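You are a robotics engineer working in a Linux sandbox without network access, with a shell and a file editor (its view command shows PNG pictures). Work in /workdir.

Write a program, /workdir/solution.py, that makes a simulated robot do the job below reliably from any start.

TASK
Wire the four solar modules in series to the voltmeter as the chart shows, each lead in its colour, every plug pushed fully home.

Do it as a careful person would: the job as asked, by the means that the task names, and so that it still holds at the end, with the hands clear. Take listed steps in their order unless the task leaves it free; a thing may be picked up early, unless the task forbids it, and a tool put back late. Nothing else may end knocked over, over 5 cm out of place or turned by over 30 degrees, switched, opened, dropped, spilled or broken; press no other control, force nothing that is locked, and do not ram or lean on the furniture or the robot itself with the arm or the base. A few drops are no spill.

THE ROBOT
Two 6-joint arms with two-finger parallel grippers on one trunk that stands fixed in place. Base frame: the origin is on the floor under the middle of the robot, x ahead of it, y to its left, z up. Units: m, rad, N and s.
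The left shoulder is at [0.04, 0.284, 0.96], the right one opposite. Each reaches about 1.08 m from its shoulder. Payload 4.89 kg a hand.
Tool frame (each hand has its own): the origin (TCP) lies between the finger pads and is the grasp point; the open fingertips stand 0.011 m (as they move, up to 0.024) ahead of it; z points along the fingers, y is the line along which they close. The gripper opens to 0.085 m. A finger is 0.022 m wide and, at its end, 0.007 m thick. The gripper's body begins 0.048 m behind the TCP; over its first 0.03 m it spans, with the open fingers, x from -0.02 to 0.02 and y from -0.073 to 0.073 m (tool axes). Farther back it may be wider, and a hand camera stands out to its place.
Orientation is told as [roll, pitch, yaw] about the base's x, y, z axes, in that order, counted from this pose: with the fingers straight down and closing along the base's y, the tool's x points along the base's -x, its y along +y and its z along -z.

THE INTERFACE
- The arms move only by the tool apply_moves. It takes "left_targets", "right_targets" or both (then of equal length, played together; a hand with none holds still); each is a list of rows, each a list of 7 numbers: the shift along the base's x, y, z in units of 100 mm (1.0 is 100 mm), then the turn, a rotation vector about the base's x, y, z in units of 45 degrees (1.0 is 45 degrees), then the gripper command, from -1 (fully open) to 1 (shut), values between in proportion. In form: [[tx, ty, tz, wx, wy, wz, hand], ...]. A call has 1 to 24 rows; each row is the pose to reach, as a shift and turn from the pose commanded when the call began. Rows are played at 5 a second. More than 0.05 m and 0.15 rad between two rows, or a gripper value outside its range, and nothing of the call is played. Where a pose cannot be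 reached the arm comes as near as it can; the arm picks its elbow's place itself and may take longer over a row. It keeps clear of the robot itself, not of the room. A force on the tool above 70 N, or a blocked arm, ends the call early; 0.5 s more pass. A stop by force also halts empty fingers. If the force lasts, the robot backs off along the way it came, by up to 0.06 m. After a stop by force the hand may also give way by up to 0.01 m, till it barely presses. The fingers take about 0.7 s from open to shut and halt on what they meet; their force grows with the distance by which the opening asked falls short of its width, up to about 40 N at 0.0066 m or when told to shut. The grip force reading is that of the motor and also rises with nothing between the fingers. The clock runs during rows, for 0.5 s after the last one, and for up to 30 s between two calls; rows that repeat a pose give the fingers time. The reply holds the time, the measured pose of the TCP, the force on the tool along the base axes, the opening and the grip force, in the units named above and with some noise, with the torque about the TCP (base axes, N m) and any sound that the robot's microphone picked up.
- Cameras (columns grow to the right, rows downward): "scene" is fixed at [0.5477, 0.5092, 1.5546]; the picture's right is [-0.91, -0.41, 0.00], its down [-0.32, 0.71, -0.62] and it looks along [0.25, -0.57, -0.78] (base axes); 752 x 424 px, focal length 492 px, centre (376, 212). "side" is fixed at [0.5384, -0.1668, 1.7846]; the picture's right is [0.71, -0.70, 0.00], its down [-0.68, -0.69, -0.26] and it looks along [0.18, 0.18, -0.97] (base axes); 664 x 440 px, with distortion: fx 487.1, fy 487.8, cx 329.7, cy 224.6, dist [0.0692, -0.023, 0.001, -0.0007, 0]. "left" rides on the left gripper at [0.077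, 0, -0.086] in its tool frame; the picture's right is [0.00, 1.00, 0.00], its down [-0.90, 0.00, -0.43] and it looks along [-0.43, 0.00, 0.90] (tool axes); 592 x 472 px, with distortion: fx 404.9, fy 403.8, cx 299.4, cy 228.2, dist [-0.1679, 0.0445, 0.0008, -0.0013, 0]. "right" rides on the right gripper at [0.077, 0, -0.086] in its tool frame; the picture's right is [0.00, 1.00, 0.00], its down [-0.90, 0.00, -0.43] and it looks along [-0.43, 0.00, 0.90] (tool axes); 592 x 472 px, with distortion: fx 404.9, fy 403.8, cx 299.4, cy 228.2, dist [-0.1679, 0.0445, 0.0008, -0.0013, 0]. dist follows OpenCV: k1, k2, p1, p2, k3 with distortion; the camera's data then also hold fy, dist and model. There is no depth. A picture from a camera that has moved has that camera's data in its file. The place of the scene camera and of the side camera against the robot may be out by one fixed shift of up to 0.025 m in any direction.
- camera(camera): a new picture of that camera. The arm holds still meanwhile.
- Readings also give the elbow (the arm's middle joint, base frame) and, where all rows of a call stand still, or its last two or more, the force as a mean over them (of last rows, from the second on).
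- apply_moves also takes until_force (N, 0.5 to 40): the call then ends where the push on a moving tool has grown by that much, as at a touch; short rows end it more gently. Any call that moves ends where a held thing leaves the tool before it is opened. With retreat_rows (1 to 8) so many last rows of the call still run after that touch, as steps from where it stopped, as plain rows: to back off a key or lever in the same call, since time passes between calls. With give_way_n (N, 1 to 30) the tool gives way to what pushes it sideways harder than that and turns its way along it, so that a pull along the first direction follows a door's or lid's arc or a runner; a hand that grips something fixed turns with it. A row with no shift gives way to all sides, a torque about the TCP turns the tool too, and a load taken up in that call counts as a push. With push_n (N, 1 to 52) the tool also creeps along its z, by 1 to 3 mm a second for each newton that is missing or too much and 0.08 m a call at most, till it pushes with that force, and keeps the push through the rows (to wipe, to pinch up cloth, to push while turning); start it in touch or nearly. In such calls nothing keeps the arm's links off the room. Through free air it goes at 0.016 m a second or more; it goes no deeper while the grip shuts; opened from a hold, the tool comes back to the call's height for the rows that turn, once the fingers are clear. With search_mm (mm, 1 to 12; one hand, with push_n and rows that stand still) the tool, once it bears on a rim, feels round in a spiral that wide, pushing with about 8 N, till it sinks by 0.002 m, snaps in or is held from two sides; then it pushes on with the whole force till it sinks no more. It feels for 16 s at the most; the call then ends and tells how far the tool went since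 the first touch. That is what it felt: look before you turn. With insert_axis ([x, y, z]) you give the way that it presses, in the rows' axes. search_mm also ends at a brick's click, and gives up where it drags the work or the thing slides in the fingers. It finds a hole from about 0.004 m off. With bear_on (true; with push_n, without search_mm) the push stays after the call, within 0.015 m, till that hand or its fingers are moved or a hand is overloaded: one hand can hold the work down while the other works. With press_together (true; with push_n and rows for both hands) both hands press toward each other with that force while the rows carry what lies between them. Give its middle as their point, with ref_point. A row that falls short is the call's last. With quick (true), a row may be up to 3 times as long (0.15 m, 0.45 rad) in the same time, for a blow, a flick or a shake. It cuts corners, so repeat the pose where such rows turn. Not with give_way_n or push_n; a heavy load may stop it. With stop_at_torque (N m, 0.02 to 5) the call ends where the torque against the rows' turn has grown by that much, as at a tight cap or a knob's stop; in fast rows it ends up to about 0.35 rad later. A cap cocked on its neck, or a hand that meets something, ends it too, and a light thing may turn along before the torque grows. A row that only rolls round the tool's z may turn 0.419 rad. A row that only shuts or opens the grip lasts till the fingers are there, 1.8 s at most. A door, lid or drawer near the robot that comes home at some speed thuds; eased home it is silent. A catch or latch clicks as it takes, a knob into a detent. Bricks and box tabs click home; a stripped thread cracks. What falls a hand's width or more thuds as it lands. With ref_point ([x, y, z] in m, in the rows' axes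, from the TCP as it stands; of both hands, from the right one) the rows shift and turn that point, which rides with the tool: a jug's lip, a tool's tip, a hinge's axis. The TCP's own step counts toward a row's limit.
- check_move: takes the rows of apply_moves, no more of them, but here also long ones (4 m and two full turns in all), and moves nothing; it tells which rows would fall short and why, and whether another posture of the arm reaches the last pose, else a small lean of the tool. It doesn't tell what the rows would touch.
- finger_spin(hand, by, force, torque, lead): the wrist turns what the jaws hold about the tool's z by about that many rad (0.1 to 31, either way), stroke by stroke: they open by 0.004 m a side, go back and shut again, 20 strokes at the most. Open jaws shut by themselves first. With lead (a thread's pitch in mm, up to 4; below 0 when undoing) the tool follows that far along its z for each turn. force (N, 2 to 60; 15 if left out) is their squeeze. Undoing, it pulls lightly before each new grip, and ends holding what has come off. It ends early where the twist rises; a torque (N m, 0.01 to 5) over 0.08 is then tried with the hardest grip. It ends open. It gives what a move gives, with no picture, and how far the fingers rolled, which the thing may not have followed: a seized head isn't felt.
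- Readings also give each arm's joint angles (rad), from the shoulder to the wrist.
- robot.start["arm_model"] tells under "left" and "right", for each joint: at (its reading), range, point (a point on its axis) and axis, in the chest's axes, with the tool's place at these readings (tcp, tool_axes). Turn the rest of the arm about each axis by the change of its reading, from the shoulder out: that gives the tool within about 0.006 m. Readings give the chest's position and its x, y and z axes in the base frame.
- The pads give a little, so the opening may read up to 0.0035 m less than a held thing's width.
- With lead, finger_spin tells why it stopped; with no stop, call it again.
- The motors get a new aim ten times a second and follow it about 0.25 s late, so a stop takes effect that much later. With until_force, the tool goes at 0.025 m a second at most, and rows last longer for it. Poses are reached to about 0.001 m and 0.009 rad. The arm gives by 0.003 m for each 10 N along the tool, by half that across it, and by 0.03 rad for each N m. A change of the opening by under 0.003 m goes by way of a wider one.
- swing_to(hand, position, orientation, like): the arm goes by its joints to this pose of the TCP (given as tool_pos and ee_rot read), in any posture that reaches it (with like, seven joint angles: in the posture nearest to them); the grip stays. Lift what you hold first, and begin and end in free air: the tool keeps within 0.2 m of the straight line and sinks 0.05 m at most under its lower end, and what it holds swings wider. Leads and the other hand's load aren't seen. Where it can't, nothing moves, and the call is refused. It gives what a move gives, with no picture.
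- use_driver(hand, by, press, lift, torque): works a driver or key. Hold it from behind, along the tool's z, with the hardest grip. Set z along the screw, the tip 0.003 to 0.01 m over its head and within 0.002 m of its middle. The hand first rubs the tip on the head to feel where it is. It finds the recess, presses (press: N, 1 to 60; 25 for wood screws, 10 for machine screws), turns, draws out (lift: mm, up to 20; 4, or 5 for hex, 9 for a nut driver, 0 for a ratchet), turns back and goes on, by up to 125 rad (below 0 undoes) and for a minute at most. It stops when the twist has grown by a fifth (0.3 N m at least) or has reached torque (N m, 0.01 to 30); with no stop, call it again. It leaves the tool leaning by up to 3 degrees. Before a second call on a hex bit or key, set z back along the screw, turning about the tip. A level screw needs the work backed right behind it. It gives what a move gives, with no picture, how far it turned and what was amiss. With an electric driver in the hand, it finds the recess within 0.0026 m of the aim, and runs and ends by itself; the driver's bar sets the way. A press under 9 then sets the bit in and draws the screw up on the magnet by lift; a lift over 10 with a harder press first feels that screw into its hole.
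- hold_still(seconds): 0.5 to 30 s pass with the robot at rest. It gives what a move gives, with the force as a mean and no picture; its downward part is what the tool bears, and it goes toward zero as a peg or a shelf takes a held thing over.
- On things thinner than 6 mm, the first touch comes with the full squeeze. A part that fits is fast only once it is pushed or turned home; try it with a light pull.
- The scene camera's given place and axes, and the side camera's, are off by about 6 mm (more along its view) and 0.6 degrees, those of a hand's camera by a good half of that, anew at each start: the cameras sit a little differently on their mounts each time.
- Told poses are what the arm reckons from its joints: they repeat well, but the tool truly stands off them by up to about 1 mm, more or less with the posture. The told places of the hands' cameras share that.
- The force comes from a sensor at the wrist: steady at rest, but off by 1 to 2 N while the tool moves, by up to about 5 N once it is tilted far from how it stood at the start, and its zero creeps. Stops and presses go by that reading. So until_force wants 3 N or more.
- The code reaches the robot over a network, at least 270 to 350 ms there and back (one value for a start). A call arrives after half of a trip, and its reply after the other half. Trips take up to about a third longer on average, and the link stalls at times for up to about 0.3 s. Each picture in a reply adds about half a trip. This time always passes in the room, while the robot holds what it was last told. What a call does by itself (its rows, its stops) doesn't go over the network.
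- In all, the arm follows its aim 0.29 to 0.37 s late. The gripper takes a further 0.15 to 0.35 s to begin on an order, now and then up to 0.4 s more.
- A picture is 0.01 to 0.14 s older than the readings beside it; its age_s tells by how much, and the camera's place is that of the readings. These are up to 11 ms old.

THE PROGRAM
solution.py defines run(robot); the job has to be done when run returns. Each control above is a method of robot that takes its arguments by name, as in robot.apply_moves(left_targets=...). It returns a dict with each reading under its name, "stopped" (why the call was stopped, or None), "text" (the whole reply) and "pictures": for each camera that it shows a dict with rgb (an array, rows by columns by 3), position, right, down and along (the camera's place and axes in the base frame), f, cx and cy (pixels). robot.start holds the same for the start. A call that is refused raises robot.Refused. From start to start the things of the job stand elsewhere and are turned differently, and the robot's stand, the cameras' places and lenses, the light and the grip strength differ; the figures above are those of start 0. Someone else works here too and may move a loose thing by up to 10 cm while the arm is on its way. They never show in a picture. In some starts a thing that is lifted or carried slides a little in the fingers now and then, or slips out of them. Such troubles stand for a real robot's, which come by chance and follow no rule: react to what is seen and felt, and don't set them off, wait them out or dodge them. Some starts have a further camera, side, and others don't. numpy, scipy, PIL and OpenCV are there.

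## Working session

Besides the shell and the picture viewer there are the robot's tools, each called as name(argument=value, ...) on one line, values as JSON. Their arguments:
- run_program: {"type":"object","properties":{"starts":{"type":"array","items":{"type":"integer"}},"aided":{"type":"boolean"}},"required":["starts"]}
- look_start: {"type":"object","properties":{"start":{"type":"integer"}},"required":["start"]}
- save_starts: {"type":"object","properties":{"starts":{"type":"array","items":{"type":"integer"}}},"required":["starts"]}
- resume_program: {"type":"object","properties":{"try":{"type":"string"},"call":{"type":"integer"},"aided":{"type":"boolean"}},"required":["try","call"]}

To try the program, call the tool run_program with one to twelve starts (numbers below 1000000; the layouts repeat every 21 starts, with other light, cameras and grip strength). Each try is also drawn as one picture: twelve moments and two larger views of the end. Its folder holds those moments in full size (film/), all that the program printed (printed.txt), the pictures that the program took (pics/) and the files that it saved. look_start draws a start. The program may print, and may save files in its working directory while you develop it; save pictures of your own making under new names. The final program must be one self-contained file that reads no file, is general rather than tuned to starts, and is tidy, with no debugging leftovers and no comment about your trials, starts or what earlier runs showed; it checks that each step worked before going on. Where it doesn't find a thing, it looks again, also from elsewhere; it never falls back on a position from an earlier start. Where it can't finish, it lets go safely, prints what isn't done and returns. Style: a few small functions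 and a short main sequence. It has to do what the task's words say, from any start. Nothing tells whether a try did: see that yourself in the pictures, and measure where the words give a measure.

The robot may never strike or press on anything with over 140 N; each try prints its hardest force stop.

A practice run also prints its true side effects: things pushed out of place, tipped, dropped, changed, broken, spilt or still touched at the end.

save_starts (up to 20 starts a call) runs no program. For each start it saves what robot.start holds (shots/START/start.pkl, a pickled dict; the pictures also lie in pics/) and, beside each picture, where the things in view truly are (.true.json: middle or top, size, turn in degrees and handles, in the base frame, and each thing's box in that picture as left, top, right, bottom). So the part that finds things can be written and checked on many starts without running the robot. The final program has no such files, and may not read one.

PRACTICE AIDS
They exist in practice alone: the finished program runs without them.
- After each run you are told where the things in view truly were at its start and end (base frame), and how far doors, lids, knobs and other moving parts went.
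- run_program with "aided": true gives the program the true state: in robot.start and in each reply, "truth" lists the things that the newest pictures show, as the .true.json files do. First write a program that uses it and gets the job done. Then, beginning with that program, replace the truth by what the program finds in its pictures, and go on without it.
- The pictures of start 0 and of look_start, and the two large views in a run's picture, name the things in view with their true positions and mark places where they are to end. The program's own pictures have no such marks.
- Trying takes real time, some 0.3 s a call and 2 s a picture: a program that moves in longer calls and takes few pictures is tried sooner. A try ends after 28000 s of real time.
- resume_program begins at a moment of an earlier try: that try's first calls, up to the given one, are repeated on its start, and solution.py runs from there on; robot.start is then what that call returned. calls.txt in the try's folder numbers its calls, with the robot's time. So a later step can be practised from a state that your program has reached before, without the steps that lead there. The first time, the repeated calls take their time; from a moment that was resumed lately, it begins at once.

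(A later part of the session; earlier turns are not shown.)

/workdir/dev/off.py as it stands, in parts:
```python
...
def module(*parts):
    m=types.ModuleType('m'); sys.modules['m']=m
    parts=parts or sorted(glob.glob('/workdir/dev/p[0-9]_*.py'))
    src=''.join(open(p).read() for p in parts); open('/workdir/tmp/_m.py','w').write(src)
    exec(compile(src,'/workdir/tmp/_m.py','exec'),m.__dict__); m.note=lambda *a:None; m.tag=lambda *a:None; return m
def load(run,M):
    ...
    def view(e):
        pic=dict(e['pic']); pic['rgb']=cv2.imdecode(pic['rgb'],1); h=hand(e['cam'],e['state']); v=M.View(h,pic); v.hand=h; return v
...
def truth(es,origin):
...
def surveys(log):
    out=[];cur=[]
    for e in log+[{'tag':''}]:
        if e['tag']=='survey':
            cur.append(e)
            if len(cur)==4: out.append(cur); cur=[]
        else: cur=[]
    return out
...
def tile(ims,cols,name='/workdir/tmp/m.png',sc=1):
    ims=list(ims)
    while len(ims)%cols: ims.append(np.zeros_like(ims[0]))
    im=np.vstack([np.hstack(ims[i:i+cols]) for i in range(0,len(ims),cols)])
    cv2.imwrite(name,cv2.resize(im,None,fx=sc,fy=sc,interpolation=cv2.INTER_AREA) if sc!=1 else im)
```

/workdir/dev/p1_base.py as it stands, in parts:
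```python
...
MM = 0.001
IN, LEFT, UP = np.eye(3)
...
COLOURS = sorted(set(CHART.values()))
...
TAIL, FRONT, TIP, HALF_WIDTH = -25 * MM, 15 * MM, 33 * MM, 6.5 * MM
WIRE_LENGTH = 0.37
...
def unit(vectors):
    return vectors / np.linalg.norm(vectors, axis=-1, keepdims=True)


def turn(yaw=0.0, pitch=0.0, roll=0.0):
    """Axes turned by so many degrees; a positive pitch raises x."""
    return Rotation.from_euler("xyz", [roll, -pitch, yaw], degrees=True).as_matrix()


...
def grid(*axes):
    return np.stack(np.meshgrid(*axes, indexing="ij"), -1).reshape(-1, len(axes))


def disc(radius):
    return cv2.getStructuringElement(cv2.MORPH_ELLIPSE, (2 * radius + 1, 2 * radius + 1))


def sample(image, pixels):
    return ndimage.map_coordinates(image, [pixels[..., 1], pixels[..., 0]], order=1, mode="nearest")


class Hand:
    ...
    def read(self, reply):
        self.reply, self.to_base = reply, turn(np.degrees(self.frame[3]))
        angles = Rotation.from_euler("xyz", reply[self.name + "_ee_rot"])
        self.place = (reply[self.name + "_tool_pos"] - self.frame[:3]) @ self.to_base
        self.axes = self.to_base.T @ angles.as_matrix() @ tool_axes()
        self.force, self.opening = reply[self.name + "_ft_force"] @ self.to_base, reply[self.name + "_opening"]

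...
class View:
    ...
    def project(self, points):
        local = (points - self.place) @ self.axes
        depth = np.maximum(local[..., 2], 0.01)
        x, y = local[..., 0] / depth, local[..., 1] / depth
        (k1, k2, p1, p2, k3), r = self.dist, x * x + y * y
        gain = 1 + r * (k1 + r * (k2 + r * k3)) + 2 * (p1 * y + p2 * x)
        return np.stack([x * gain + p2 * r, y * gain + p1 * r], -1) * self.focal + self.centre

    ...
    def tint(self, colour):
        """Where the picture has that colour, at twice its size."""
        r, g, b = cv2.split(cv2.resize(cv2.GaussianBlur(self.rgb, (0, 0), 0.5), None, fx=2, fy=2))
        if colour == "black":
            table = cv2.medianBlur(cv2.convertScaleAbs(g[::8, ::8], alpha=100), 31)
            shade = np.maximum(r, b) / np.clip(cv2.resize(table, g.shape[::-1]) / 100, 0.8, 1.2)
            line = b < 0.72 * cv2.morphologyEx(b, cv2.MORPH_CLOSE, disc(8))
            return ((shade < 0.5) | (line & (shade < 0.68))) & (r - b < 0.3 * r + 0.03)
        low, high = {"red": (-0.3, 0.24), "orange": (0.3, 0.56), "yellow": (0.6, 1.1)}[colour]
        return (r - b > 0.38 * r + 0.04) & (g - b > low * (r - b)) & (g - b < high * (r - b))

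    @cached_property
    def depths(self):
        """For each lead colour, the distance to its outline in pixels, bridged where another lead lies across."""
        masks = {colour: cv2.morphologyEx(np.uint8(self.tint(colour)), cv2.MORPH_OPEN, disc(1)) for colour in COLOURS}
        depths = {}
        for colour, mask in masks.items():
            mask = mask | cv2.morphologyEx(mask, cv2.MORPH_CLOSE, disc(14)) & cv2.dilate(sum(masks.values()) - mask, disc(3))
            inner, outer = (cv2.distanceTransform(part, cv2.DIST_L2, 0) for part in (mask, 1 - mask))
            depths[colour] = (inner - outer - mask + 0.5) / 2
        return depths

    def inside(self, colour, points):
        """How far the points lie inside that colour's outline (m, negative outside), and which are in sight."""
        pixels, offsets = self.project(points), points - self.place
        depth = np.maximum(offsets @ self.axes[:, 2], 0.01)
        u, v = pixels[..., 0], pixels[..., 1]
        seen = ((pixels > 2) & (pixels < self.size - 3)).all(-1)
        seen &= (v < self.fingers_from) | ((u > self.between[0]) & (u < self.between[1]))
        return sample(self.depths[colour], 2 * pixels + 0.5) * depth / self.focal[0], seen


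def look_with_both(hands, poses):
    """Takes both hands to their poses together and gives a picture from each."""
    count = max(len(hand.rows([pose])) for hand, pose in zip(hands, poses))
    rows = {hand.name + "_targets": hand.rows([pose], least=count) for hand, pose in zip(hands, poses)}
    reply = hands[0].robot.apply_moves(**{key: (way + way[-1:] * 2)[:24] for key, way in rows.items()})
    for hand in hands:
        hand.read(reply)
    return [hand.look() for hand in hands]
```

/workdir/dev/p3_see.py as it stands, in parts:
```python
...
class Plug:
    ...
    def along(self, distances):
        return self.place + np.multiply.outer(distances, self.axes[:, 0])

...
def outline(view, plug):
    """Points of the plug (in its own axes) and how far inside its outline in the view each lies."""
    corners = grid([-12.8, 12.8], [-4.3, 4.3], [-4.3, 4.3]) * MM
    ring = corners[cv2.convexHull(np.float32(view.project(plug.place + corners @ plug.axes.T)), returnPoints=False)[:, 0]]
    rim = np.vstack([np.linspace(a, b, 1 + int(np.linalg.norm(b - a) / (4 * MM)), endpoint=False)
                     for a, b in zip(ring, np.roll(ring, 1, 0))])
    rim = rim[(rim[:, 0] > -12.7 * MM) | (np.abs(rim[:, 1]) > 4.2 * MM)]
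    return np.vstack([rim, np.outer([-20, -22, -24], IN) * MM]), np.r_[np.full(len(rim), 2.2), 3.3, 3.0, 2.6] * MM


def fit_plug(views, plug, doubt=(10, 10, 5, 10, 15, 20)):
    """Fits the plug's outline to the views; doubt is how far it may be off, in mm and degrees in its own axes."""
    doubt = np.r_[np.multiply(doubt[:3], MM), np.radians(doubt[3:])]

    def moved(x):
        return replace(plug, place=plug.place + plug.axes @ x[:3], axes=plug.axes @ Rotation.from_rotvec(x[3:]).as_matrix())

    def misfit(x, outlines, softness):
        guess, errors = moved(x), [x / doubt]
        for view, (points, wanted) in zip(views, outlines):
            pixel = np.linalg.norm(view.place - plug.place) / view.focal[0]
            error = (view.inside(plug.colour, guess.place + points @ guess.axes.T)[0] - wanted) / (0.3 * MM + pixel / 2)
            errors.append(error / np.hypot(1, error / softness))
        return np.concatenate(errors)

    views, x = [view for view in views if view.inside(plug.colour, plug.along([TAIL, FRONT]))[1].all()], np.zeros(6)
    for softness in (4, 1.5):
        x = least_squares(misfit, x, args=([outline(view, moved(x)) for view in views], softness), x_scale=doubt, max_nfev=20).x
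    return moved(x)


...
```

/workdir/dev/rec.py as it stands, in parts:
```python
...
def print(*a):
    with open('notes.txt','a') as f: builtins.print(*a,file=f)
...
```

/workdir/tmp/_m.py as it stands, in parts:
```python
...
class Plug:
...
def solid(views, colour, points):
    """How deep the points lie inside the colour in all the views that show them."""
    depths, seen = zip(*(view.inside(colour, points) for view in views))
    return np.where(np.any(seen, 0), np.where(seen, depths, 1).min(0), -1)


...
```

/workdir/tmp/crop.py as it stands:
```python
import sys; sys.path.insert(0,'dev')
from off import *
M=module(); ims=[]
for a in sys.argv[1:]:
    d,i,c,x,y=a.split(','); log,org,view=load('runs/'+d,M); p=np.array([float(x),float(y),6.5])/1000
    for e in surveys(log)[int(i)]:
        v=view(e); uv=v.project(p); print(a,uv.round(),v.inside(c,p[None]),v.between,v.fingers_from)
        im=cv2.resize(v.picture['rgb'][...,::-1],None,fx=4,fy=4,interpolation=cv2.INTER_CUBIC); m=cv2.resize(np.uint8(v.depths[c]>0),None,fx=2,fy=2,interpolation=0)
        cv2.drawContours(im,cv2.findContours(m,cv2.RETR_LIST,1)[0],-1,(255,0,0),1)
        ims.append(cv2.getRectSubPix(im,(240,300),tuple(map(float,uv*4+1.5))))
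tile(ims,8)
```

View /workdir/tmp/m.png

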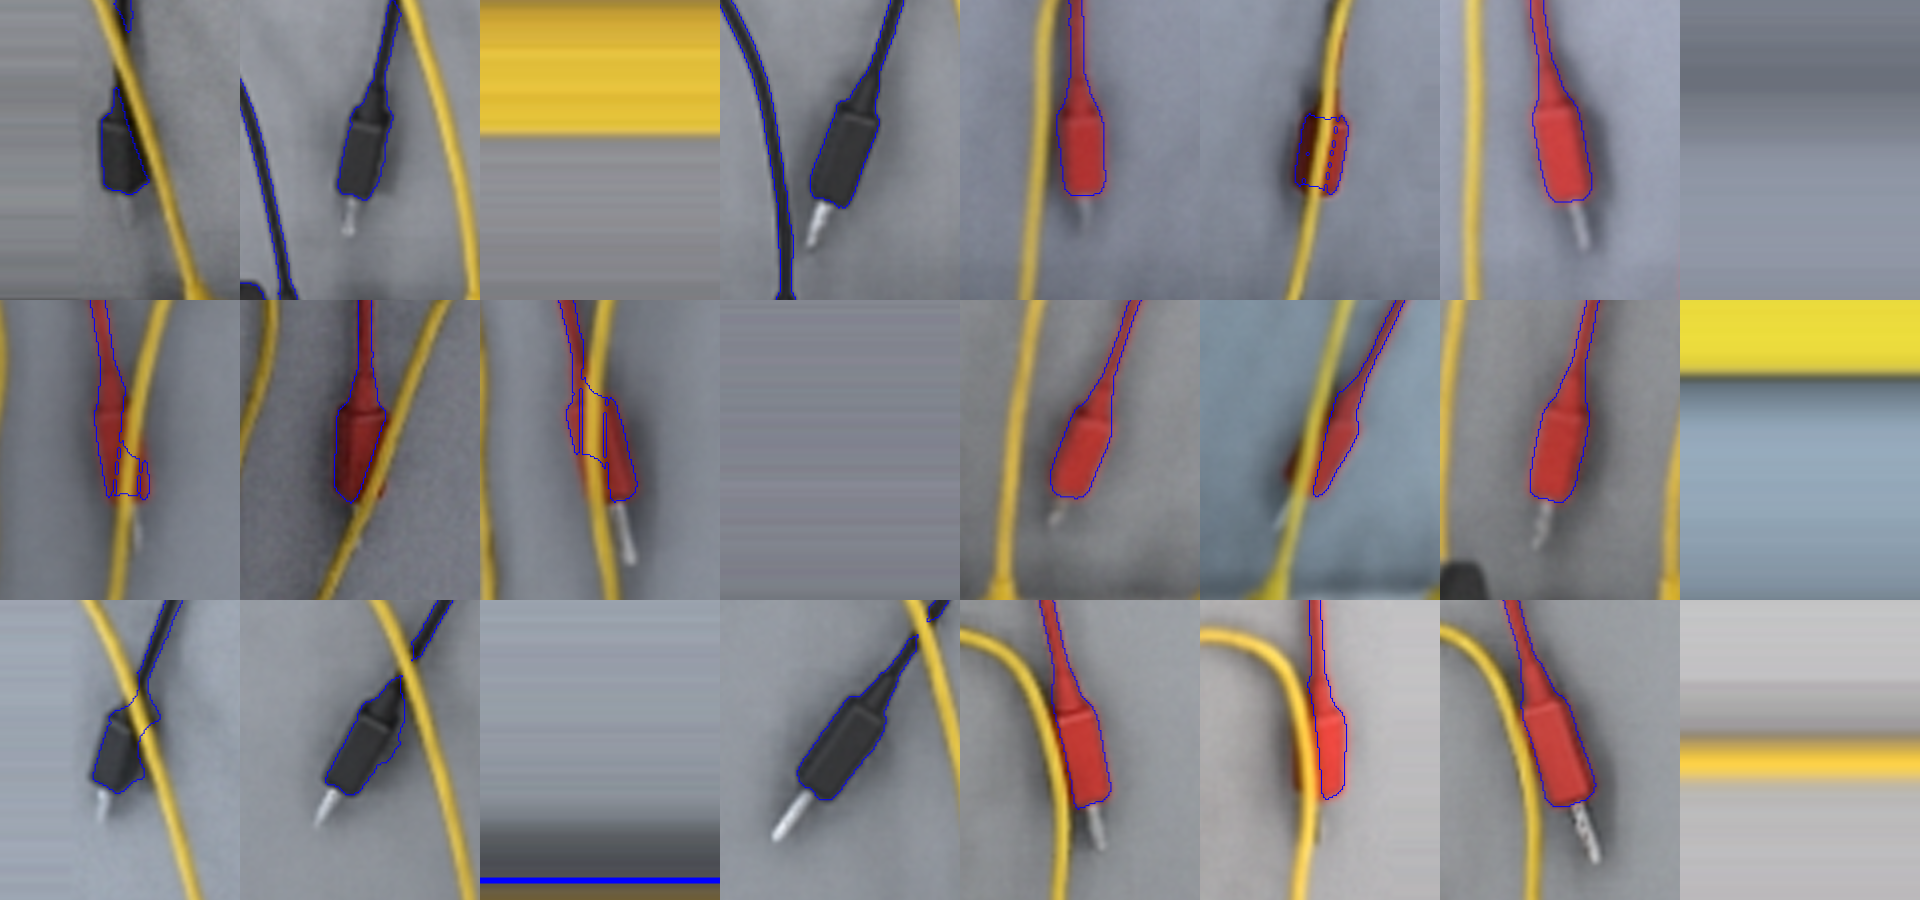

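```bash
cd /workdir && export OMP_NUM_THREADS=1 OPENBLAS_NUM_THREADS=1; python - <<'E'
s=open('dev/p1_base.py').read()
a=s.index('    @cached_property\n    def depths'); b=s.index('def look_with_both')
s=s[:a]+'''    @cached_property
    def maps(self):
        """For each lead colour, the distance to its outline in pixels, and where another lead may hide it."""
        masks = {colour: cv2.morphologyEx(np.uint8(self.tint(colour)), cv2.MORPH_OPEN, disc(1)) for colour in COLOURS}
        maps = {}
        for colour, mask in masks.items():
            either = mask | cv2.dilate(np.uint8(sum(masks.values()) > mask), disc(3))
            inner, outer = (cv2.distanceTransform(part, cv2.DIST_L2, 0) for part in (either, 1 - mask))
            maps[colour] = np.where(mask, inner - 0.5, 0.5 - outer) / 2, either - mask
        return maps

    def inside(self, colour, points):
        """How far the points lie inside that colour's outline (m, negative outside), and which are in sight."""
        pixels, (depths, hidden) = self.project(points), self.maps[colour]
        u, v = pixels[..., 0], pixels[..., 1]
        seen = ((pixels > 2) & (pixels < self.size - 3)).all(-1) & (sample(hidden, 2 * pixels + 0.5) == 0)
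        seen &= (v < self.fingers_from) | ((u > self.between[0]) & (u < self.between[1]))
        distance = np.maximum((points - self.place) @ self.axes[:, 2], 0.01)
        return sample(depths, 2 * pixels + 0.5) * distance / self.focal[0], seen


'''+s[b:]
open('dev/p1_base.py','w').write(s)
s=open('dev/p3_see.py').read()
s=s.replace('''    return np.vstack([rim, np.outer([-20, -22, -24], IN) * MM]), np.r_[np.full(len(rim), 2.2), 3.3, 3.0, 2.6] * MM
''','''    points, wanted = np.vstack([rim, np.outer([-20, -22, -24], IN) * MM]), np.r_[np.full(len(rim), 2.2), 3.3, 3.0, 2.6] * MM
    seen = view.inside(plug.colour, plug.place + points * [1.2, 1.7, 1.7] @ plug.axes.T)[1]
    return points[seen], wanted[seen]
''')
s=s.replace("views, x = [view for view in views if view.inside(plug.colour, plug.along([TAIL, FRONT]))[1].all()], np.zeros(6)","views, x = [view for view in views if len(outline(view, plug)[0])], np.zeros(6)")
open('dev/p3_see.py','w').write(s)
E
sed -i 's/v.depths\[c\]>0/v.maps[c][0]>0/' tmp/crop.py
time python tmp/t_plugs.py 'runs/00[56]*' 2>&1 | tail -50
```

```text
runs/005_start1 5 red MISS [-173.  224.    6.] 16.0 0 (array([-137.,  166.,    6.]), 19, array([0.29, 2.53]))
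runs/005_start1 6 red MISS [-173.  224.    6.] 16.0 0 (array([-137.,  166.,    6.]), 19, array([0.36, 2.87]))
runs/005_start4 3 red MISS [-185.  238.    6.] -5.0 0 (array([-178.,  318.,    7.]), -5, array([0.44, 3.15]))
runs/006_start12 0 red rest [-44. 345.  33.] [1.33 2.09]
runs/006_start16 0 red MISS [-172.  170.    6.] 11.0 0 (array([-187.,  249.,    7.]), 11, array([0.31, 3.03]))
runs/006_start2 3 black MISS [-160. -192.    6.] 59.0 0 None
runs/006_start2 4 black MISS [-160. -192.    6.] 59.0 0 None
runs/006_start3 0 black rest [ -50. -287.   40.] [1.06 2.21]
runs/006_start8 4 red rest [-60. 314.  40.] [3.15 1.63]
runs/006_start8 4 black rest [ -56. -280.   41.] [2.47 5.16]
418
[[ -1.96  -1.18  -1.58  -2.7  -12.91   0.02   1.03   0.74]
 [ -1.19  -0.9   -0.78  -1.77  -6.5    0.04   1.34   0.85]
 [ -0.78  -0.23  -0.07  -0.69  -2.32   0.09   2.17   1.21]
 [ -0.32   0.52   0.63   0.07  -0.89   0.18   2.61   2.03]
 [  0.12   1.04   1.13   0.83   0.41   0.4    2.75   2.44]
 [  0.57   1.63   2.13   2.05   2.61   1.25   2.88   2.91]
 [  0.87   1.87   3.11   3.63   5.36   2.04   3.43   3.27]]
110
[[ -1.21  -1.32  -4.39  -3.65 -12.75   0.26   1.08   1.25]
 [ -1.17  -0.75  -3.69  -2.71  -9.44   0.3    1.21   1.27]
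 [ -0.54   0.03  -3.11  -1.42  -6.55   0.47   1.59   1.7 ]
 [  0.38   0.44  -2.29  -0.32  -3.68   0.67   2.34   2.39]
 [  1.15   1.02  -1.61   0.9   -1.35   1.05   2.57   2.91]
 [  1.99   1.53  -1.08   1.36   2.14   1.64   2.7    3.48]
 [  2.12   1.96  -0.27   2.41   3.4    1.96   2.74   3.58]]
real	1m33.645s
user	2m58.412s
sys	0m1.214s
```

```bash
cd /workdir && export OMP_NUM_THREADS=1 OPENBLAS_NUM_THREADS=1; sed -i 's/^        ims.append/        cv2.drawContours(im,cv2.findContours(cv2.resize(v.maps[c][1],None,fx=2,fy=2,interpolation=0),cv2.RETR_LIST,1)[0],-1,(0,255,0),1)\n        ims.append/' tmp/crop.py;  python tmp/crop.py 005_start1,5,red,-173,224 005_start4,3,red,-185,238 006_start16,0,red,-172,170 006_start2,3,black,-160,-192  >/dev/null
```

```text
(no output)
```

View /workdir/tmp/m.png

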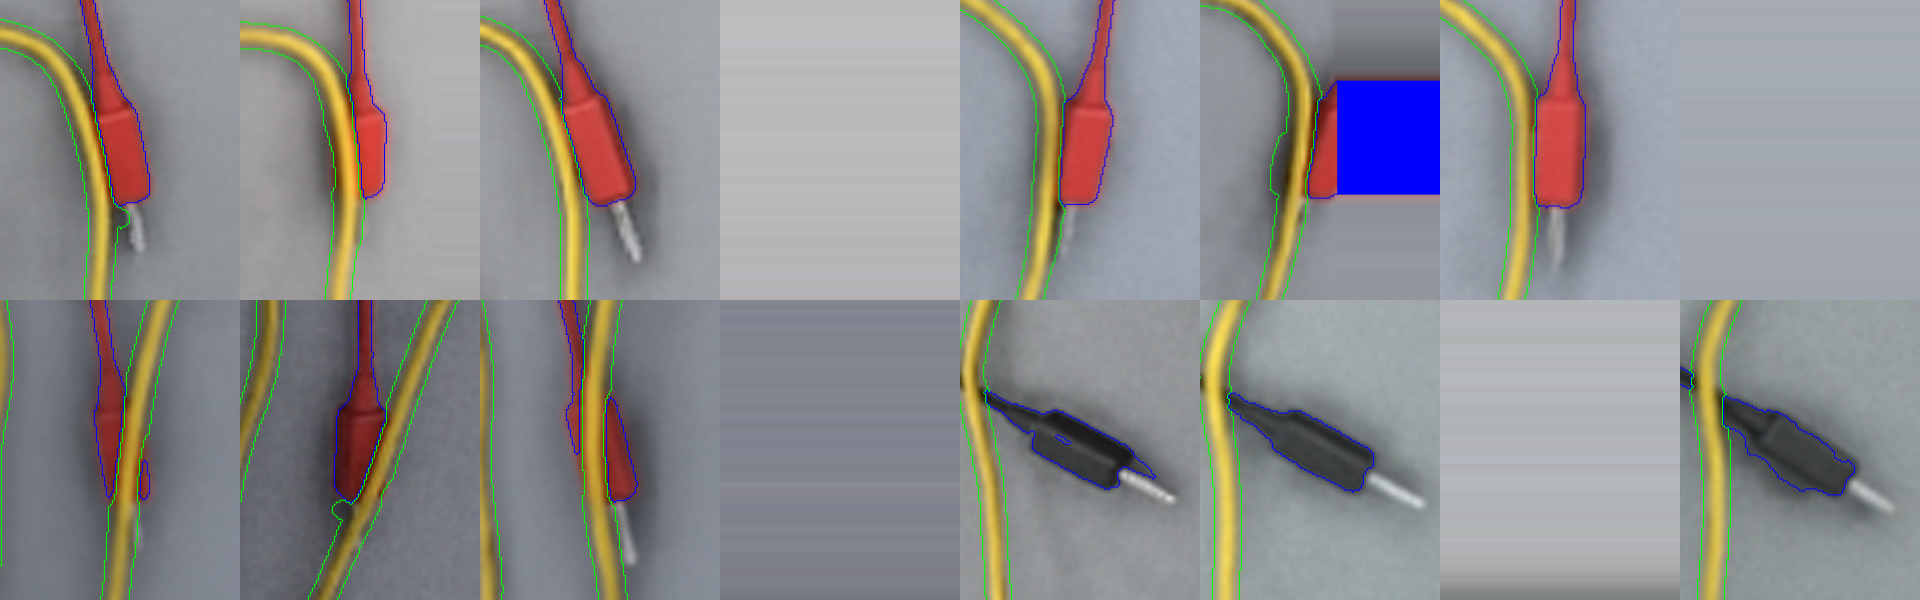

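```bash
cd /workdir && export OMP_NUM_THREADS=1 OPENBLAS_NUM_THREADS=1; python - <<'E'
s=open('dev/p1_base.py').read()
s=s.replace('''            either = mask | cv2.dilate(np.uint8(sum(masks.values()) > mask), disc(3))
''','''            either = mask | cv2.dilate(np.uint8(sum(masks.values()) > mask), disc(3))
            either = cv2.morphologyEx(either, cv2.MORPH_CLOSE, disc(3))
''')
open('dev/p1_base.py','w').write(s)
E
time python tmp/t_plugs.py 'runs/00[56]*' 2>&1 | tail -50
cat > tmp/t_black.py <<'E'
import sys; sys.path.insert(0,'dev')
from off import *
M=module()
for d in sorted(glob.glob('runs/00[56]*')):
    log,org,view=load(d,M); es=surveys(log)[0]; T=[t for t in truth(es,org) if t['colour']=='black']; out=[]
    for e in es:
        v=view(e)
        for t in T:
            P=t['place']+M.grid(np.linspace(-.01,.01,9),[-.003,0,.003],[0.005])@M.turn(t['yaw']).T
            Q=t['place']+M.grid(np.linspace(-.01,.01,9),[-.012,.012],[0.0])@M.turn(t['yaw']).T
            if v.inside('black',P)[1].all():
                im=np.maximum(v.rgb[...,0],v.rgb[...,2]); out.append('%.2f/%.2f'%(np.median(M.sample(im,v.project(P))),np.percentile(M.sample(im,v.project(Q)),20)))
    print(d,*out, np.median(v.picture['rgb'][:290],axis=(0,1)))
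E
python tmp/t_black.py
```

```text
runs/006_start12 0 red rest [-44. 345.  33.] [1.34 2.09]
runs/006_start3 0 black rest [ -50. -287.   40.] [1.03 2.21]
runs/006_start8 4 red rest [-60. 314.  40.] [3.15 1.63]
runs/006_start8 4 black rest [ -56. -281.   43.] [2.25 3.75]
422
[[ -2.3   -1.18  -1.7   -2.94 -14.24   0.01   0.64   0.83]
 [ -1.19  -0.88  -0.81  -1.98  -6.74   0.04   1.3    0.95]
 [ -0.78  -0.27  -0.05  -0.69  -2.49   0.08   2.13   1.34]
 [ -0.28   0.51   0.64   0.05  -1.05   0.17   2.62   2.03]
 [  0.11   1.04   1.09   0.83   0.28   0.38   2.76   2.42]
 [  0.6    1.64   2.11   2.     1.79   0.67   2.88   3.31]
 [  1.02   1.83   2.75   3.63   4.64   1.08   3.04   3.35]]
112
[[ -1.35  -1.34  -4.5   -3.65 -11.25   0.24   0.79   1.38]
 [ -1.23  -0.73  -3.73  -2.71  -9.77   0.3    1.23   1.61]
 [ -0.38   0.03  -3.05  -1.36  -6.45   0.45   1.63   2.05]
 [  0.41   0.44  -2.35  -0.09  -3.47   0.63   2.32   2.52]
 [  1.1    0.98  -1.63   0.8   -1.27   0.93   2.57   3.23]
 [  2.1    1.5   -0.95   1.53   1.49   1.46   2.74   3.93]
 [  2.71   2.02  -0.27   4.     6.64   1.88   2.88   4.07]]
runs/005_start1 0.39/0.68 0.39/0.67 0.34/0.70 0.36/0.71 [176. 176. 177.]
runs/005_start4 0.40/0.53 0.37/0.70 0.40/0.66 0.34/0.69 0.36/0.65 [172. 178. 186.]
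runs/006_start12 0.37/0.63 0.37/0.53 0.34/0.70 0.36/0.71 [160. 163. 171.]
runs/006_start14 0.43/0.73 0.43/0.75 0.37/0.72 0.38/0.69 [174. 179. 180.]
runs/006_start15 0.37/0.48 0.34/0.66 0.30/0.59 0.32/0.66 [163. 171. 187.]
runs/006_start16 0.39/0.54 0.34/0.64 0.36/0.61 0.32/0.66 0.32/0.64 [124. 127. 137.]
runs/006_start18 0.36/0.65 0.37/0.59 0.32/0.68 0.35/0.67 [130. 149. 165.]
runs/006_start2 0.42/0.71 0.44/0.73 0.39/0.74 0.39/0.69 [177. 187. 189.]
runs/006_start3 0.32/0.61 0.31/0.54 0.32/0.62 [197. 197. 204.]
runs/006_start5 0.37/0.66 0.38/0.66 0.35/0.71 0.39/0.77 [158. 162. 170.]
runs/006_start6 0.37/0.67 0.38/0.59 0.33/0.65 0.35/0.68 [166. 170. 168.]
runs/006_start8 0.34/0.65 0.38/0.58 0.30/0.61 0.34/0.65 [143. 150. 157.]
real	1m39.421s
user	3m10.682s
sys	0m1.361s
```

```bash
cd /workdir && export OMP_NUM_THREADS=1 OPENBLAS_NUM_THREADS=1; sed -i 's/(shade < 0.5) |/(shade < 0.53) |/' dev/p1_base.py
cat > dev/p4_trace.py <<'E'
def trace(views, plug, others):
    """Follows the plug's wire in space and tells how badly it fits to end at each of the others."""
    step, bends = 8 * MM, grid([-0.7, -0.4, -0.17, 0, 0.17, 0.4, 0.7], [-0.5, -0.2, 0, 0.2, 0.5])
    points, ways, costs = plug.along([TAIL]), -plug.axes.T[:1], np.zeros(1)
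    ends, end_ways = np.array([other.along(TAIL) for other in others]), np.array([other.axes[:, 0] for other in others])
    misfits = np.full(len(others), 100.0)
    trace.len=np.zeros(len(others)) #DEV
    for length in np.arange(step, 1.12 * WIRE_LENGTH, step):
        sideways = unit(np.cross(UP + 0.01 * IN, ways))
        ways = unit(ways[:, None] + bends @ np.stack([sideways, np.cross(ways, sideways)], 1)).reshape(-1, 3)
        points = np.repeat(points, len(bends), 0) + step * ways
        depth = solid(views, plug.colour, points)
        costs = np.add.outer(costs, 4 * np.square(bends).sum(1)).ravel()
        costs += np.where(depth > -1, np.clip(1 - depth / MM, 0, 4), 1.5)
        order = np.argsort(costs)[:3000]
        cells = np.round(np.c_[points[order] / (3 * MM), ways[order] / 0.4])
        keep = order[np.sort(np.unique(cells, axis=0, return_index=True)[1])[:300]]
        points, ways, costs = points[keep], ways[keep], costs[keep]
        if length > 0.88 * WIRE_LENGTH:
            new=(costs[:, None] + cdist(points, ends) / (2 * MM) + 10 * cdist(ways, end_ways)).min(0); trace.len[new<misfits]=length #DEV
            misfits = np.minimum(misfits, (costs[:, None] + cdist(points, ends) / (2 * MM) + 10 * cdist(ways, end_ways)).min(0))
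    return misfits


E
cat > tmp/t_trace.py <<'E'
import sys; sys.path.insert(0,'dev')
from off import *
from multiprocessing import Pool
M=module(); cv2.setNumThreads(1)
def one(d):
    log,org,view=load(d,M); msgs=[]
    for i,es in enumerate(surveys(log)):
        vs=[view(e) for e in es]; T=[t for t in truth(es,org) if t['colour']=='yellow']; [v.maps for v in vs]; t0=time.process_time()
        ps=[M.Plug('yellow',t['place'],M.turn(t['yaw'],t['pitch'])) for t in T]; out=[]
        for k,p in enumerate(ps):
            o=[j for j in range(len(ps)) if j!=k]; m=M.trace(vs,p,[ps[j] for j in o]); ok=np.array([T[j]['lead']==T[k]['lead'] for j in o])
            if ok.any(): out.append('%3d/%3d L%3d%s'%(m[ok][0],m[~ok].min(),M.trace.len[ok][0]*1000,'!' if m[ok][0]+5>m[~ok].min() else ' '))
        msgs.append((d[5:].ljust(12),'%2d'%i,*out,round(time.process_time()-t0,1)))
    return msgs
if __name__=='__main__':
    for r in Pool(2).map(one,sorted(sum([glob.glob(a) for a in sys.argv[1:]],[])),1):
        for m in r: print(*m)
E
time python tmp/t_trace.py 'runs/00[56]*'
```

```text
005_start1    0   8/ 54 L392    9/ 95 L392   10/ 41 L392    8/ 57 L392    8/ 80 L392    8/ 40 L392  2.7
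005_start1    1   9/ 54 L392   10/ 96 L392    8/ 44 L392    8/ 59 L392    8/ 98 L392    7/ 47 L392  2.8
005_start1    2   9/ 54 L392    8/ 95 L392    9/ 67 L392   10/ 58 L392    8/ 96 L392    9/ 61 L392  3.0
005_start1    3   8/ 53 L392    7/100 L392    9/ 67 L392    8/ 56 L392    9/ 96 L392    9/ 61 L392  3.0
005_start1    4   8/ 77 L392    7/100 L392    9/ 66 L392    9/ 83 L392    9/ 95 L392    8/ 60 L392  3.2
005_start1    5   8/ 79 L392    8/100 L392    7/ 35 L392    7/ 83 L392    8/ 70 L392    9/ 38 L392  3.1
005_start1    6   7/ 36 L392    7/ 70 L392    8/ 36 L392    7/ 35 L392    9/ 70 L392    9/ 38 L392  2.8
005_start1    7 100/100 L  0!  42/100 L328    6/ 35 L392    6/ 34 L392    8/ 69 L392    8/ 37 L392  3.2
005_start1    8 100/100 L  0!  20/ 82 L384    6/ 34 L392    7/ 35 L392    8/ 70 L392    8/ 37 L392  2.8
005_start1    9 100/100 L  0!  18/ 80 L384    6/ 35 L392    7/ 35 L392    8/ 70 L392    8/ 36 L392  2.9
005_start1   10 100/100 L  0!  31/ 91 L368    8/ 36 L392   41/ 56 L328    9/ 70 L392    9/ 38 L392  2.9
005_start1   11 100/100 L  0!  31/ 91 L368    8/ 36 L392    7/ 35 L392    8/ 70 L392    9/ 37 L392  3.3
005_start1   12 100/100 L  0!  32/ 93 L360    7/ 34 L392    9/ 36 L392   10/ 70 L392    8/ 37 L392  3.1
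005_start1   13 100/100 L  0!  25/ 86 L376    7/ 35 L392    6/ 35 L392    9/ 68 L392   10/ 37 L392  3.2
005_start4    0   8/ 82 L392    6/100 L392    7/ 21 L392    7/ 19 L392    9/ 20 L392    8/ 21 L384  2.7
005_start4    1   7/ 80 L392    6/100 L392   46/ 38 L408!   9/ 25 L392    7/ 45 L392    5/ 23 L392  2.7
005_start4    2   8/ 80 L392    8/100 L392    7/ 27 L384    7/ 51 L392    8/ 44 L392    8/ 17 L392  3.6
005_start4    3   6/ 81 L392    7/100 L392    8/ 27 L392    6/ 51 L384    8/ 45 L392    9/ 18 L392  3.8
005_start4    4   9/100 L392    7/100 L392    7/ 26 L384    7/ 51 L392    8/ 45 L392    9/ 18 L392  3.1
005_start4    5   7/100 L392    8/100 L392    8/ 38 L392    8/ 31 L392  100/100 L  0!  32/ 20 L360! 3.3
005_start4    6   7/100 L392    9/100 L392    9/ 43 L392    8/ 16 L384  100/100 L  0!  33/ 17 L368! 2.8
005_start4    7   7/ 36 L392    7/ 68 L392    7/ 43 L392    7/ 35 L392  100/100 L  0!  29/ 19 L360! 3.1
005_start4    8   9/ 37 L392    8/ 69 L392    6/ 33 L392    6/ 34 L392  100/100 L  0!  21/ 13 L376! 3.0
005_start4    9   9/ 36 L392    9/ 69 L392    6/ 34 L392    7/ 34 L392  100/100 L  0!  26/ 16 L376! 2.7
005_start4   10   7/ 36 L392    9/ 70 L392    6/ 34 L392    7/ 35 L392  100/100 L  0!  21/ 15 L376! 3.3
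005_start4   11   9/ 37 L392    9/ 69 L392    6/ 34 L392    7/ 35 L392  100/100 L  0!  20/ 13 L376! 3.2
005_start4   12   7/ 35 L392    9/ 70 L392    7/ 33 L392  100/100 L  0! 100/100 L  0!  32/ 12 L352! 3.3
005_start4   13 100/100 L  0! 100/100 L  0! 100/100 L  0! 100/100 L  0! 100/100 L  0!  31/ 13 L352! 3.3
006_start12   0   8/ 19 L392    8/ 24 L384    8/  8 L392!   9/  5 L392!   8/  8 L392!   8/  6 L392! 3.0
006_start12   1   8/ 17 L384    9/ 25 L384    8/  8 L392!   7/  7 L392!   7/  7 L392!   8/  7 L392! 3.1
006_start12   2   8/ 18 L392    8/ 24 L392    9/  8 L392!   7/  5 L392!   8/  8 L392!   7/  7 L392! 2.7
006_start12   3   8/ 17 L392    8/ 25 L384    8/ 30 L392    8/ 19 L392    8/100 L392    6/ 41 L392  2.5
006_start12   4   8/ 18 L384    8/ 25 L384    9/ 10 L392!   9/ 19 L392    8/100 L392    8/ 67 L392  3.0
006_start14   0  11/ 44 L392   11/ 20 L392    9/ 17 L384    8/  7 L384!   8/ 20 L392    9/  9 L392! 2.8
006_start14   1  11/ 43 L392   84/ 19 L328!   8/ 16 L384    7/  6 L384!   9/ 18 L392    9/  9 L392! 2.9
006_start14   2  10/ 42 L392   11/ 19 L384    9/ 21 L392    7/  9 L384!   8/ 16 L392    8/  9 L392! 3.0
006_start14   3   7/ 42 L392    8/ 20 L392    6/ 14 L392    6/ 55 L392    7/ 17 L392    8/  9 L392! 2.6
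006_start14   4   7/ 22 L392    7/ 22 L392   10/ 18 L392  100/  6 L  0!   8/ 23 L392    7/  6 L392! 3.2
006_start15   0  10/ 31 L392    8/ 70 L392    9/ 25 L392    8/ 14 L392   65/ 14 L328!  66/ 25 L328! 2.7
006_start15   1   9/ 31 L392   10/ 72 L392    9/ 25 L392    8/ 13 L384   65/ 14 L328!  65/ 25 L328! 2.5
006_start15   2  11/ 32 L392    8/ 71 L392   10/ 25 L392    9/ 14 L392   66/ 15 L328!  66/ 25 L328! 2.5
006_start15   3   7/ 46 L392    8/ 98 L392    9/ 25 L392    8/ 13 L392!  66/ 13 L328!  66/ 25 L328! 2.5
006_start15   4  10/ 66 L392    9/100 L392    8/ 24 L392    9/ 15 L392   66/ 13 L328!  66/ 25 L328! 2.5
006_start16   0   6/ 23 L392    6/ 62 L392    8/ 65 L392    8/ 25 L392    7/100 L392    7/ 73 L392  2.7
006_start16   1   9/ 29 L392  100/100 L  0!  13/ 76 L392   12/ 36 L392    7/100 L392    7/ 73 L392  2.5
006_start16   2 100/100 L  0! 100/100 L  0!  13/ 75 L392   11/ 35 L392    8/100 L392    7/ 73 L392  2.5
006_start16   3   8/ 29 L392    9/ 61 L392   12/ 75 L392   11/ 36 L392    8/100 L392    7/ 73 L392  2.5
006_start16   4   8/ 32 L392    8/ 62 L392   13/ 69 L392   12/ 34 L392    8/100 L392    7/ 73 L392  2.6
006_start18   0   8/ 38 L392    9/ 74 L392    9/ 29 L392    8/ 36 L376   10/ 44 L392   10/ 49 L392  2.6
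006_start18   1   8/ 42 L392    8/ 84 L392    9/ 31 L384   12/ 42 L392    9/ 44 L392    9/ 49 L384  2.7
006_start18   2   8/ 42 L392    8/ 82 L392    9/ 29 L384   10/ 41 L392   10/ 45 L392    8/ 49 L392  5.1
006_start18   3   7/ 47 L392    8/100 L392    9/ 30 L392   10/ 47 L392    9/ 44 L392   10/ 50 L392  2.8
006_start18   4   8/ 81 L392    8/100 L392    9/ 29 L392    9/ 47 L392   10/ 44 L392    9/ 48 L384  3.3
006_start2    0   8/ 47 L384    7/ 89 L384   10/ 10 L392!   9/ 10 L392!   6/  8 L392!   7/  7 L392! 2.7
006_start2    1  12/ 52 L392   13/ 95 L392    9/ 10 L392!   9/  8 L384!   7/  8 L392!   8/  8 L392! 2.7
006_start2    2  13/ 53 L392   11/ 94 L384    9/  9 L392!   9/  8 L384!   7/  9 L392!   7/  8 L392! 3.5
006_start2    3  11/ 56 L384   10/ 97 L384    6/  7 L384!   8/  8 L392!   8/  7 L392!   8/  8 L392! 3.0
006_start2    4  13/ 57 L392   12/ 99 L392    9/  9 L384!   8/  7 L384!   7/  7 L392!   8/  8 L392! 3.5
006_start3    0   8/ 38 L392    8/ 13 L392    7/ 29 L392    6/ 13 L392    8/ 67 L392    9/ 29 L392  3.2
006_start3    1   9/ 38 L392    8/ 14 L392    5/ 27 L392    8/ 13 L392    8/ 67 L392    9/ 29 L392  3.3
006_start3    2   8/ 37 L392   33/ 13 L336!   7/ 28 L392    6/ 13 L392    6/ 66 L392    8/ 28 L392  3.3
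006_start3    3   8/ 37 L392    7/ 13 L392    6/ 36 L392    6/ 13 L392    7/ 95 L392    7/ 35 L392  3.1
006_start3    4   8/ 37 L392    9/ 15 L392    8/ 37 L392    6/ 13 L392  100/100 L  0!   9/ 62 L392  4.2
006_start5    0   8/  8 L392!   8/  7 L392!  10/  8 L392!   9/  6 L392!   8/ 87 L384    8/ 46 L384  3.0
006_start5    1   6/  7 L392!   7/  6 L392!   8/  8 L392!   8/  7 L392!  10/ 86 L392    8/ 46 L384  3.3
006_start5    2   8/  9 L392!   8/  6 L392!  10/  8 L392!   9/  7 L392!  10/ 87 L392    8/ 47 L384  2.8
006_start5    3   6/ 24 L392    8/ 76 L392    9/ 47 L392    9/ 27 L392   10/ 87 L384    9/ 46 L392  4.5
006_start5    4   8/ 44 L392    9/ 77 L392    8/ 45 L392    9/ 45 L392    8/ 86 L384    7/ 45 L384  2.9
006_start6    0  11/ 54 L392    9/ 89 L392    8/ 13 L392!   7/ 33 L392    9/ 12 L392!   9/ 11 L392! 4.0
006_start6    1  10/ 54 L392   10/ 89 L392    6/ 10 L392!   6/ 32 L392    8/ 11 L392!   8/  9 L392! 3.5
006_start6    2   9/ 54 L392   10/ 89 L392    8/ 13 L392!   7/ 32 L392    8/ 10 L392!   8/ 10 L392! 3.0
006_start6    3  10/ 53 L392    9/ 89 L392    6/ 14 L392    6/ 10 L392!   8/ 15 L392    6/  8 L392! 2.8
006_start6    4  12/ 56 L392    9/ 88 L392    8/ 40 L392    7/ 32 L392    9/ 48 L392    8/ 19 L392  2.7
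006_start8    0   7/ 52 L392    7/ 46 L392    7/ 34 L392    7/ 30 L392    8/100 L392    8/ 63 L392  3.4
006_start8    1   7/ 52 L392    7/ 46 L392    7/ 34 L384    9/ 30 L392    7/100 L392    8/ 62 L392  3.7
006_start8    2   8/ 53 L392    8/ 47 L392    7/ 33 L392    7/ 30 L392    8/100 L392    7/ 62 L392  3.0
006_start8    3   7/ 53 L392    8/ 46 L392    8/ 34 L392    7/ 30 L392    7/100 L392    7/ 65 L392  3.1
006_start8    4   7/ 52 L392    8/ 48 L392    7/ 33 L392    7/ 29 L384    8/100 L392    8/100 L392  2.7
real	2m29.346s
user	4m54.860s
sys	0m0.988s
```

```bash
cd /workdir && export OMP_NUM_THREADS=1 OPENBLAS_NUM_THREADS=1; cat > tmp/sv.py <<'E'
import sys; sys.path.insert(0,'dev')
from off import *
M=module(); ims=[]
for a in sys.argv[1:]:
    d,i,c=a.split(','); log,org,view=load('runs/'+d,M)
    for e in surveys(log)[int(i)]:
        v=view(e); im=v.picture['rgb'][...,::-1].copy()
        if c: im[v.maps[c][0][::2,::2]>0]=(255,0,0)
        ims.append(im)
tile(ims,2 if len(ims)==4 else 4,sc=1 if len(ims)==4 else 0.8)
E
python tmp/sv.py 006_start15,0,yellow 006_start16,2,yellow
```

```text
(no output)
```

View /workdir/tmp/m.png

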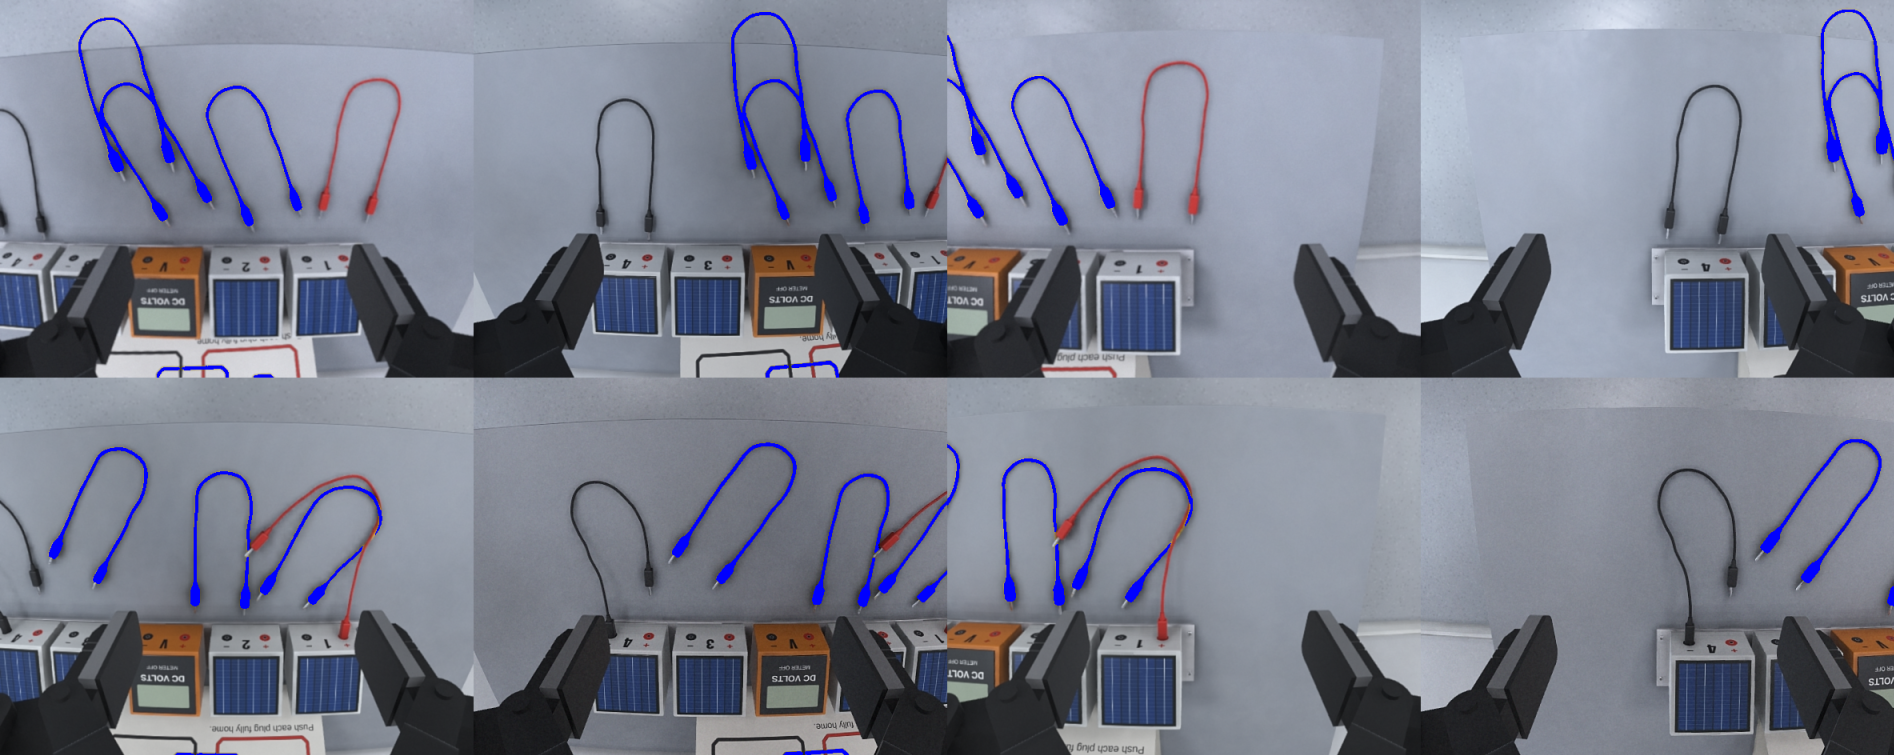

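```bash
cd /workdir && grep -h -E "^ enter|^ push|^ search" runs/00[56]*/notes.txt | awk '{printf "%s%s", $0, (NR%2? " | " : "\n")}' | cut -c1-150 | head -70; grep -h -i -A3 -m6 -E "check|short|reach" runs/003_start0/printed.txt runs/004_start0/printed.txt | cut -c1-300 | head -20; python - <<'E'
import pickle
s=pickle.load(open('shots/0/start.pkl','rb'))
print([(j.get('range'),j.get('point')) for j in s['arm_model']['left']['joints']] if 'joints' in s['arm_model']['left'] else s['arm_model']['left'])
E
```

```text
 enter True [ 6.1 -0.7 -0.9] [-2.7 -1.7 -2.5] |  push [18.  -0.8  0. ] [-15.   -1.2   1.2]
 enter True [6.8 0.  0.3] [-4.8  0.9  0.6] |  push [19.8  0.1  0.6] [-11.8   1.8   1.7]
 enter True [ 6.6 -0.1  0.4] [-3.4  0.7  2.4] |  push [19.5 -0.2  0.5] [-10.5   0.8   4. ]
 enter True [7.3 0.1 0.3] [-5.3 -1.6  2.8] |  push [19.7 -0.1  0.3] [-11.   -1.1   3.4]
 enter True [6.7 0.4 0.1] [-1.6 -1.6 -0.8] |  push [19.3  0.1  0.6] [-11.3   0.5   0.7]
 enter True [6.3 1.1 0.4] [-3.2  3.6  0.4] |  push [17.6  1.3  0.6] [-15.9   2.1   2.9]
 enter True [6.9 0.4 0.2] [-0.5 -0.8 -1.1] |  push [19.2  0.1  0. ] [-7.5  0.   2. ]
 enter True [6.6 0.2 0.2] [-1.2  3.3 -1.2] |  push [19.7  0.4  0.6] [-8.   2.3  0.3]
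 enter True [5.4 0.2 0.4] [-4.   1.2  0.7] |  push [17.6  0.6  0.3] [-20.7  -1.5   5.2]
 enter True [ 5.9  0.5 -0. ] [-4.5  0.8 -0.2] |  push [18.4  0.3  0.3] [-17.2   2.    1.5]
 enter True [6.4 0.3 0. ] [-3.9  0.5 -0.3] |  push [18.4  0.4  0.2] [-14.1   2.2   1. ]
 enter True [6.3 0.2 0. ] [-4.7  2.2  1. ] |  push [17.9  0.1  0.5] [-15.6   2.7   2.3]
 enter True [ 6.3 -0.7 -0.1] [-3.5 -3.5 -0.2] |  push [18.2 -0.9 -0.2] [-15.5  -1.8   2.4]
 enter True [ 5.9 -0.5  0.1] [-4.9 -1.4 -0.4] |  push [18.4 -0.7  0.4] [-18.8  -2.1   3. ]
 enter True [ 7.2 -0.8 -0.2] [-2.8 -2.9 -0.3] |  push [17.5 -1.   0.1] [-13.9  -3.3   1.9]
 enter True [ 6.1 -1.3  0.3] [-2.6 -3.6 -1.1] |  push [18.6 -1.1  0.4] [-11.9  -1.8   1. ]
 enter True [ 5.6 -0.6  0.3] [-4.8 -1.1 -0.1] |  push [17.2 -0.6  0.2] [-19.8   0.9   3.1]
 enter True [ 7.4 -0.2 -0.2] [-3.1 -1.5 -0.2] |  push [19.  -0.5 -0.1] [-8.  -1.5  1. ]
 enter True [ 6.7 -0.6  0.5] [-4.3 -1.   0.2] |  push [17.1 -0.9  0.6] [-16.8   0.6   2.6]
 enter True [ 7.1 -0.4  0.4] [-3.8 -0.6 -0.8] |  push [17.7 -0.3  0.5] [-13.4   0.2   1. ]
 enter True [ 6.5 -0.2  0.1] [-3.   0.5  0.9] |  push [19.5 -0.   0. ] [-11.3   1.3   2.1]
 enter True [ 6.5 -0.3  0.1] [-4.9 -0.5 -0.1] |  push [19.1 -0.3  0.4] [-13.4   0.1   0.6]
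 enter True [ 5.9 -0.5 -0.1] [-4.2  0.6 -0.7] |  push [18.6 -0.3  0.3] [-15.   -0.9   1.2]
 enter True [6.1 0.2 0.2] [-3.6  1.3  0.8] |  push [18.7  0.3  0.1] [-13.6  -0.5   1.8]
 enter True [ 6.1 -0.1 -0.1] [-2.2 -1.8 -0.4] |  push [18.9 -0.1  0. ] [-11.   -0.2   1.6]
 enter True [6.6 0.4 0.2] [-3.8  1.2  0.1] |  push [18.6  0.3  0.5] [-13.3   0.8   2.1]
 enter True [ 6.1  0.3 -0.3] [-3.2  0.7 -0.7] |  push [18.9  0.2 -0. ] [-10.8   0.1   1. ]
 enter True [ 6.4 -0.4  0.4] [-3.1 -0.8  0.3] |  push [19.  -0.5  0.4] [-10.3  -0.9   1.3]
 enter True [ 5.8 -1.   0.3] [-5.9 -2.4  0.6] |  push [17.5 -1.   0.4] [-18.8   0.3   3.3]
 enter True [ 7.2 -0.3  0.5] [-3.5 -3.2 -0.4] |  push [17.5 -0.9  0.5] [-15.9  -1.3   1.4]
 enter True [ 5.8 -1.1  0.1] [-3.9 -0.9  1.4] |  push [17.9 -1.1  0.5] [-18.8   1.2   3. ]
 enter True [6.9 0.3 0. ] [0.6 1.  2. ] |  push [19.1  0.2  0.3] [-8.6  1.5  2.2]
 enter True [ 7.   0.8 -0.2] [-2.2  1.3 -1.5] |  push [17.4  1.1  0.3] [-14.4   0.5   3.4]
 enter True [5.8 0.4 0.3] [-3.8  2.2  1.7] |  push [17.5  0.9  0.9] [-18.3   1.6   3.7]
 enter True [6.4 0.9 0.1] [-2.9  1.1  1.6] |  push [18.3  1.1  0.6] [-13.3   0.8   2.7]
 enter True [ 6.6 -0.1 -0.2] [-2.4 -0.9 -0.2] |  push [18.9  0.1 -0.1] [-10.5  -1.5   0.2]
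 enter True [ 6.5 -0.4 -0.4] [-3.9 -0.1 -1. ] |  push [18.8 -0.1 -0.2] [-14.1   1.    1. ]
 enter True [ 6.4  0.4 -0.1] [-2.4  0.5 -1. ] |  push [19.2  0.3 -0.2] [-10.6  -0.8   0.6]
 enter True [ 6.9 -0.3 -0.2] [-3.8 -1.2 -0.6] |  push [18.7 -0.3  0.1] [-11.9  -1.9   0.9]
{'at': [0.14748, 0.0007, 0.0, 1.79856, 1.79926, 1.5708, 0.14731], 'range': [[-2.96706, 2.96706], [-1.65806, 1.95477], [0.0, 0.0], [0.03491, 2.86234], [-1.15192, 4.76475], [-2.96706, 2.96706], [-3.05433, 3.05433]], 'point': [[0.06, 0.42, 0.0], [0.0397, 0.2835, 0.0], [0.0397, 0.2835, 0.0], [0.0593, 0.413, 0.425], [0.4369, 0.3569, 0.3362], [0.4183, 0.2313, 0.3362], [0.5172, 0.2166, 0.2362]], 'axis': [[0.0, 0.0, -1.0], [0.1469, 0.9891, 0.0], [0.0, 0.0, 0.0], [0.1469, 0.9891, 0.0], [-0.1469, -0.9891, 0.0], [0.9891, -0.1469, -0.0001], [0.0001, 0.0, 1.0]], 'slides': [False, False, False, False, False, False, False], 'tcp': [0.5172, 0.2166, 0.0941], 'tool_axes': [[-1.0, 0.0002, 0.0001], [0.0002, 1.0, 0.0], [-0.0001, 0.0, -1.0]]}
```

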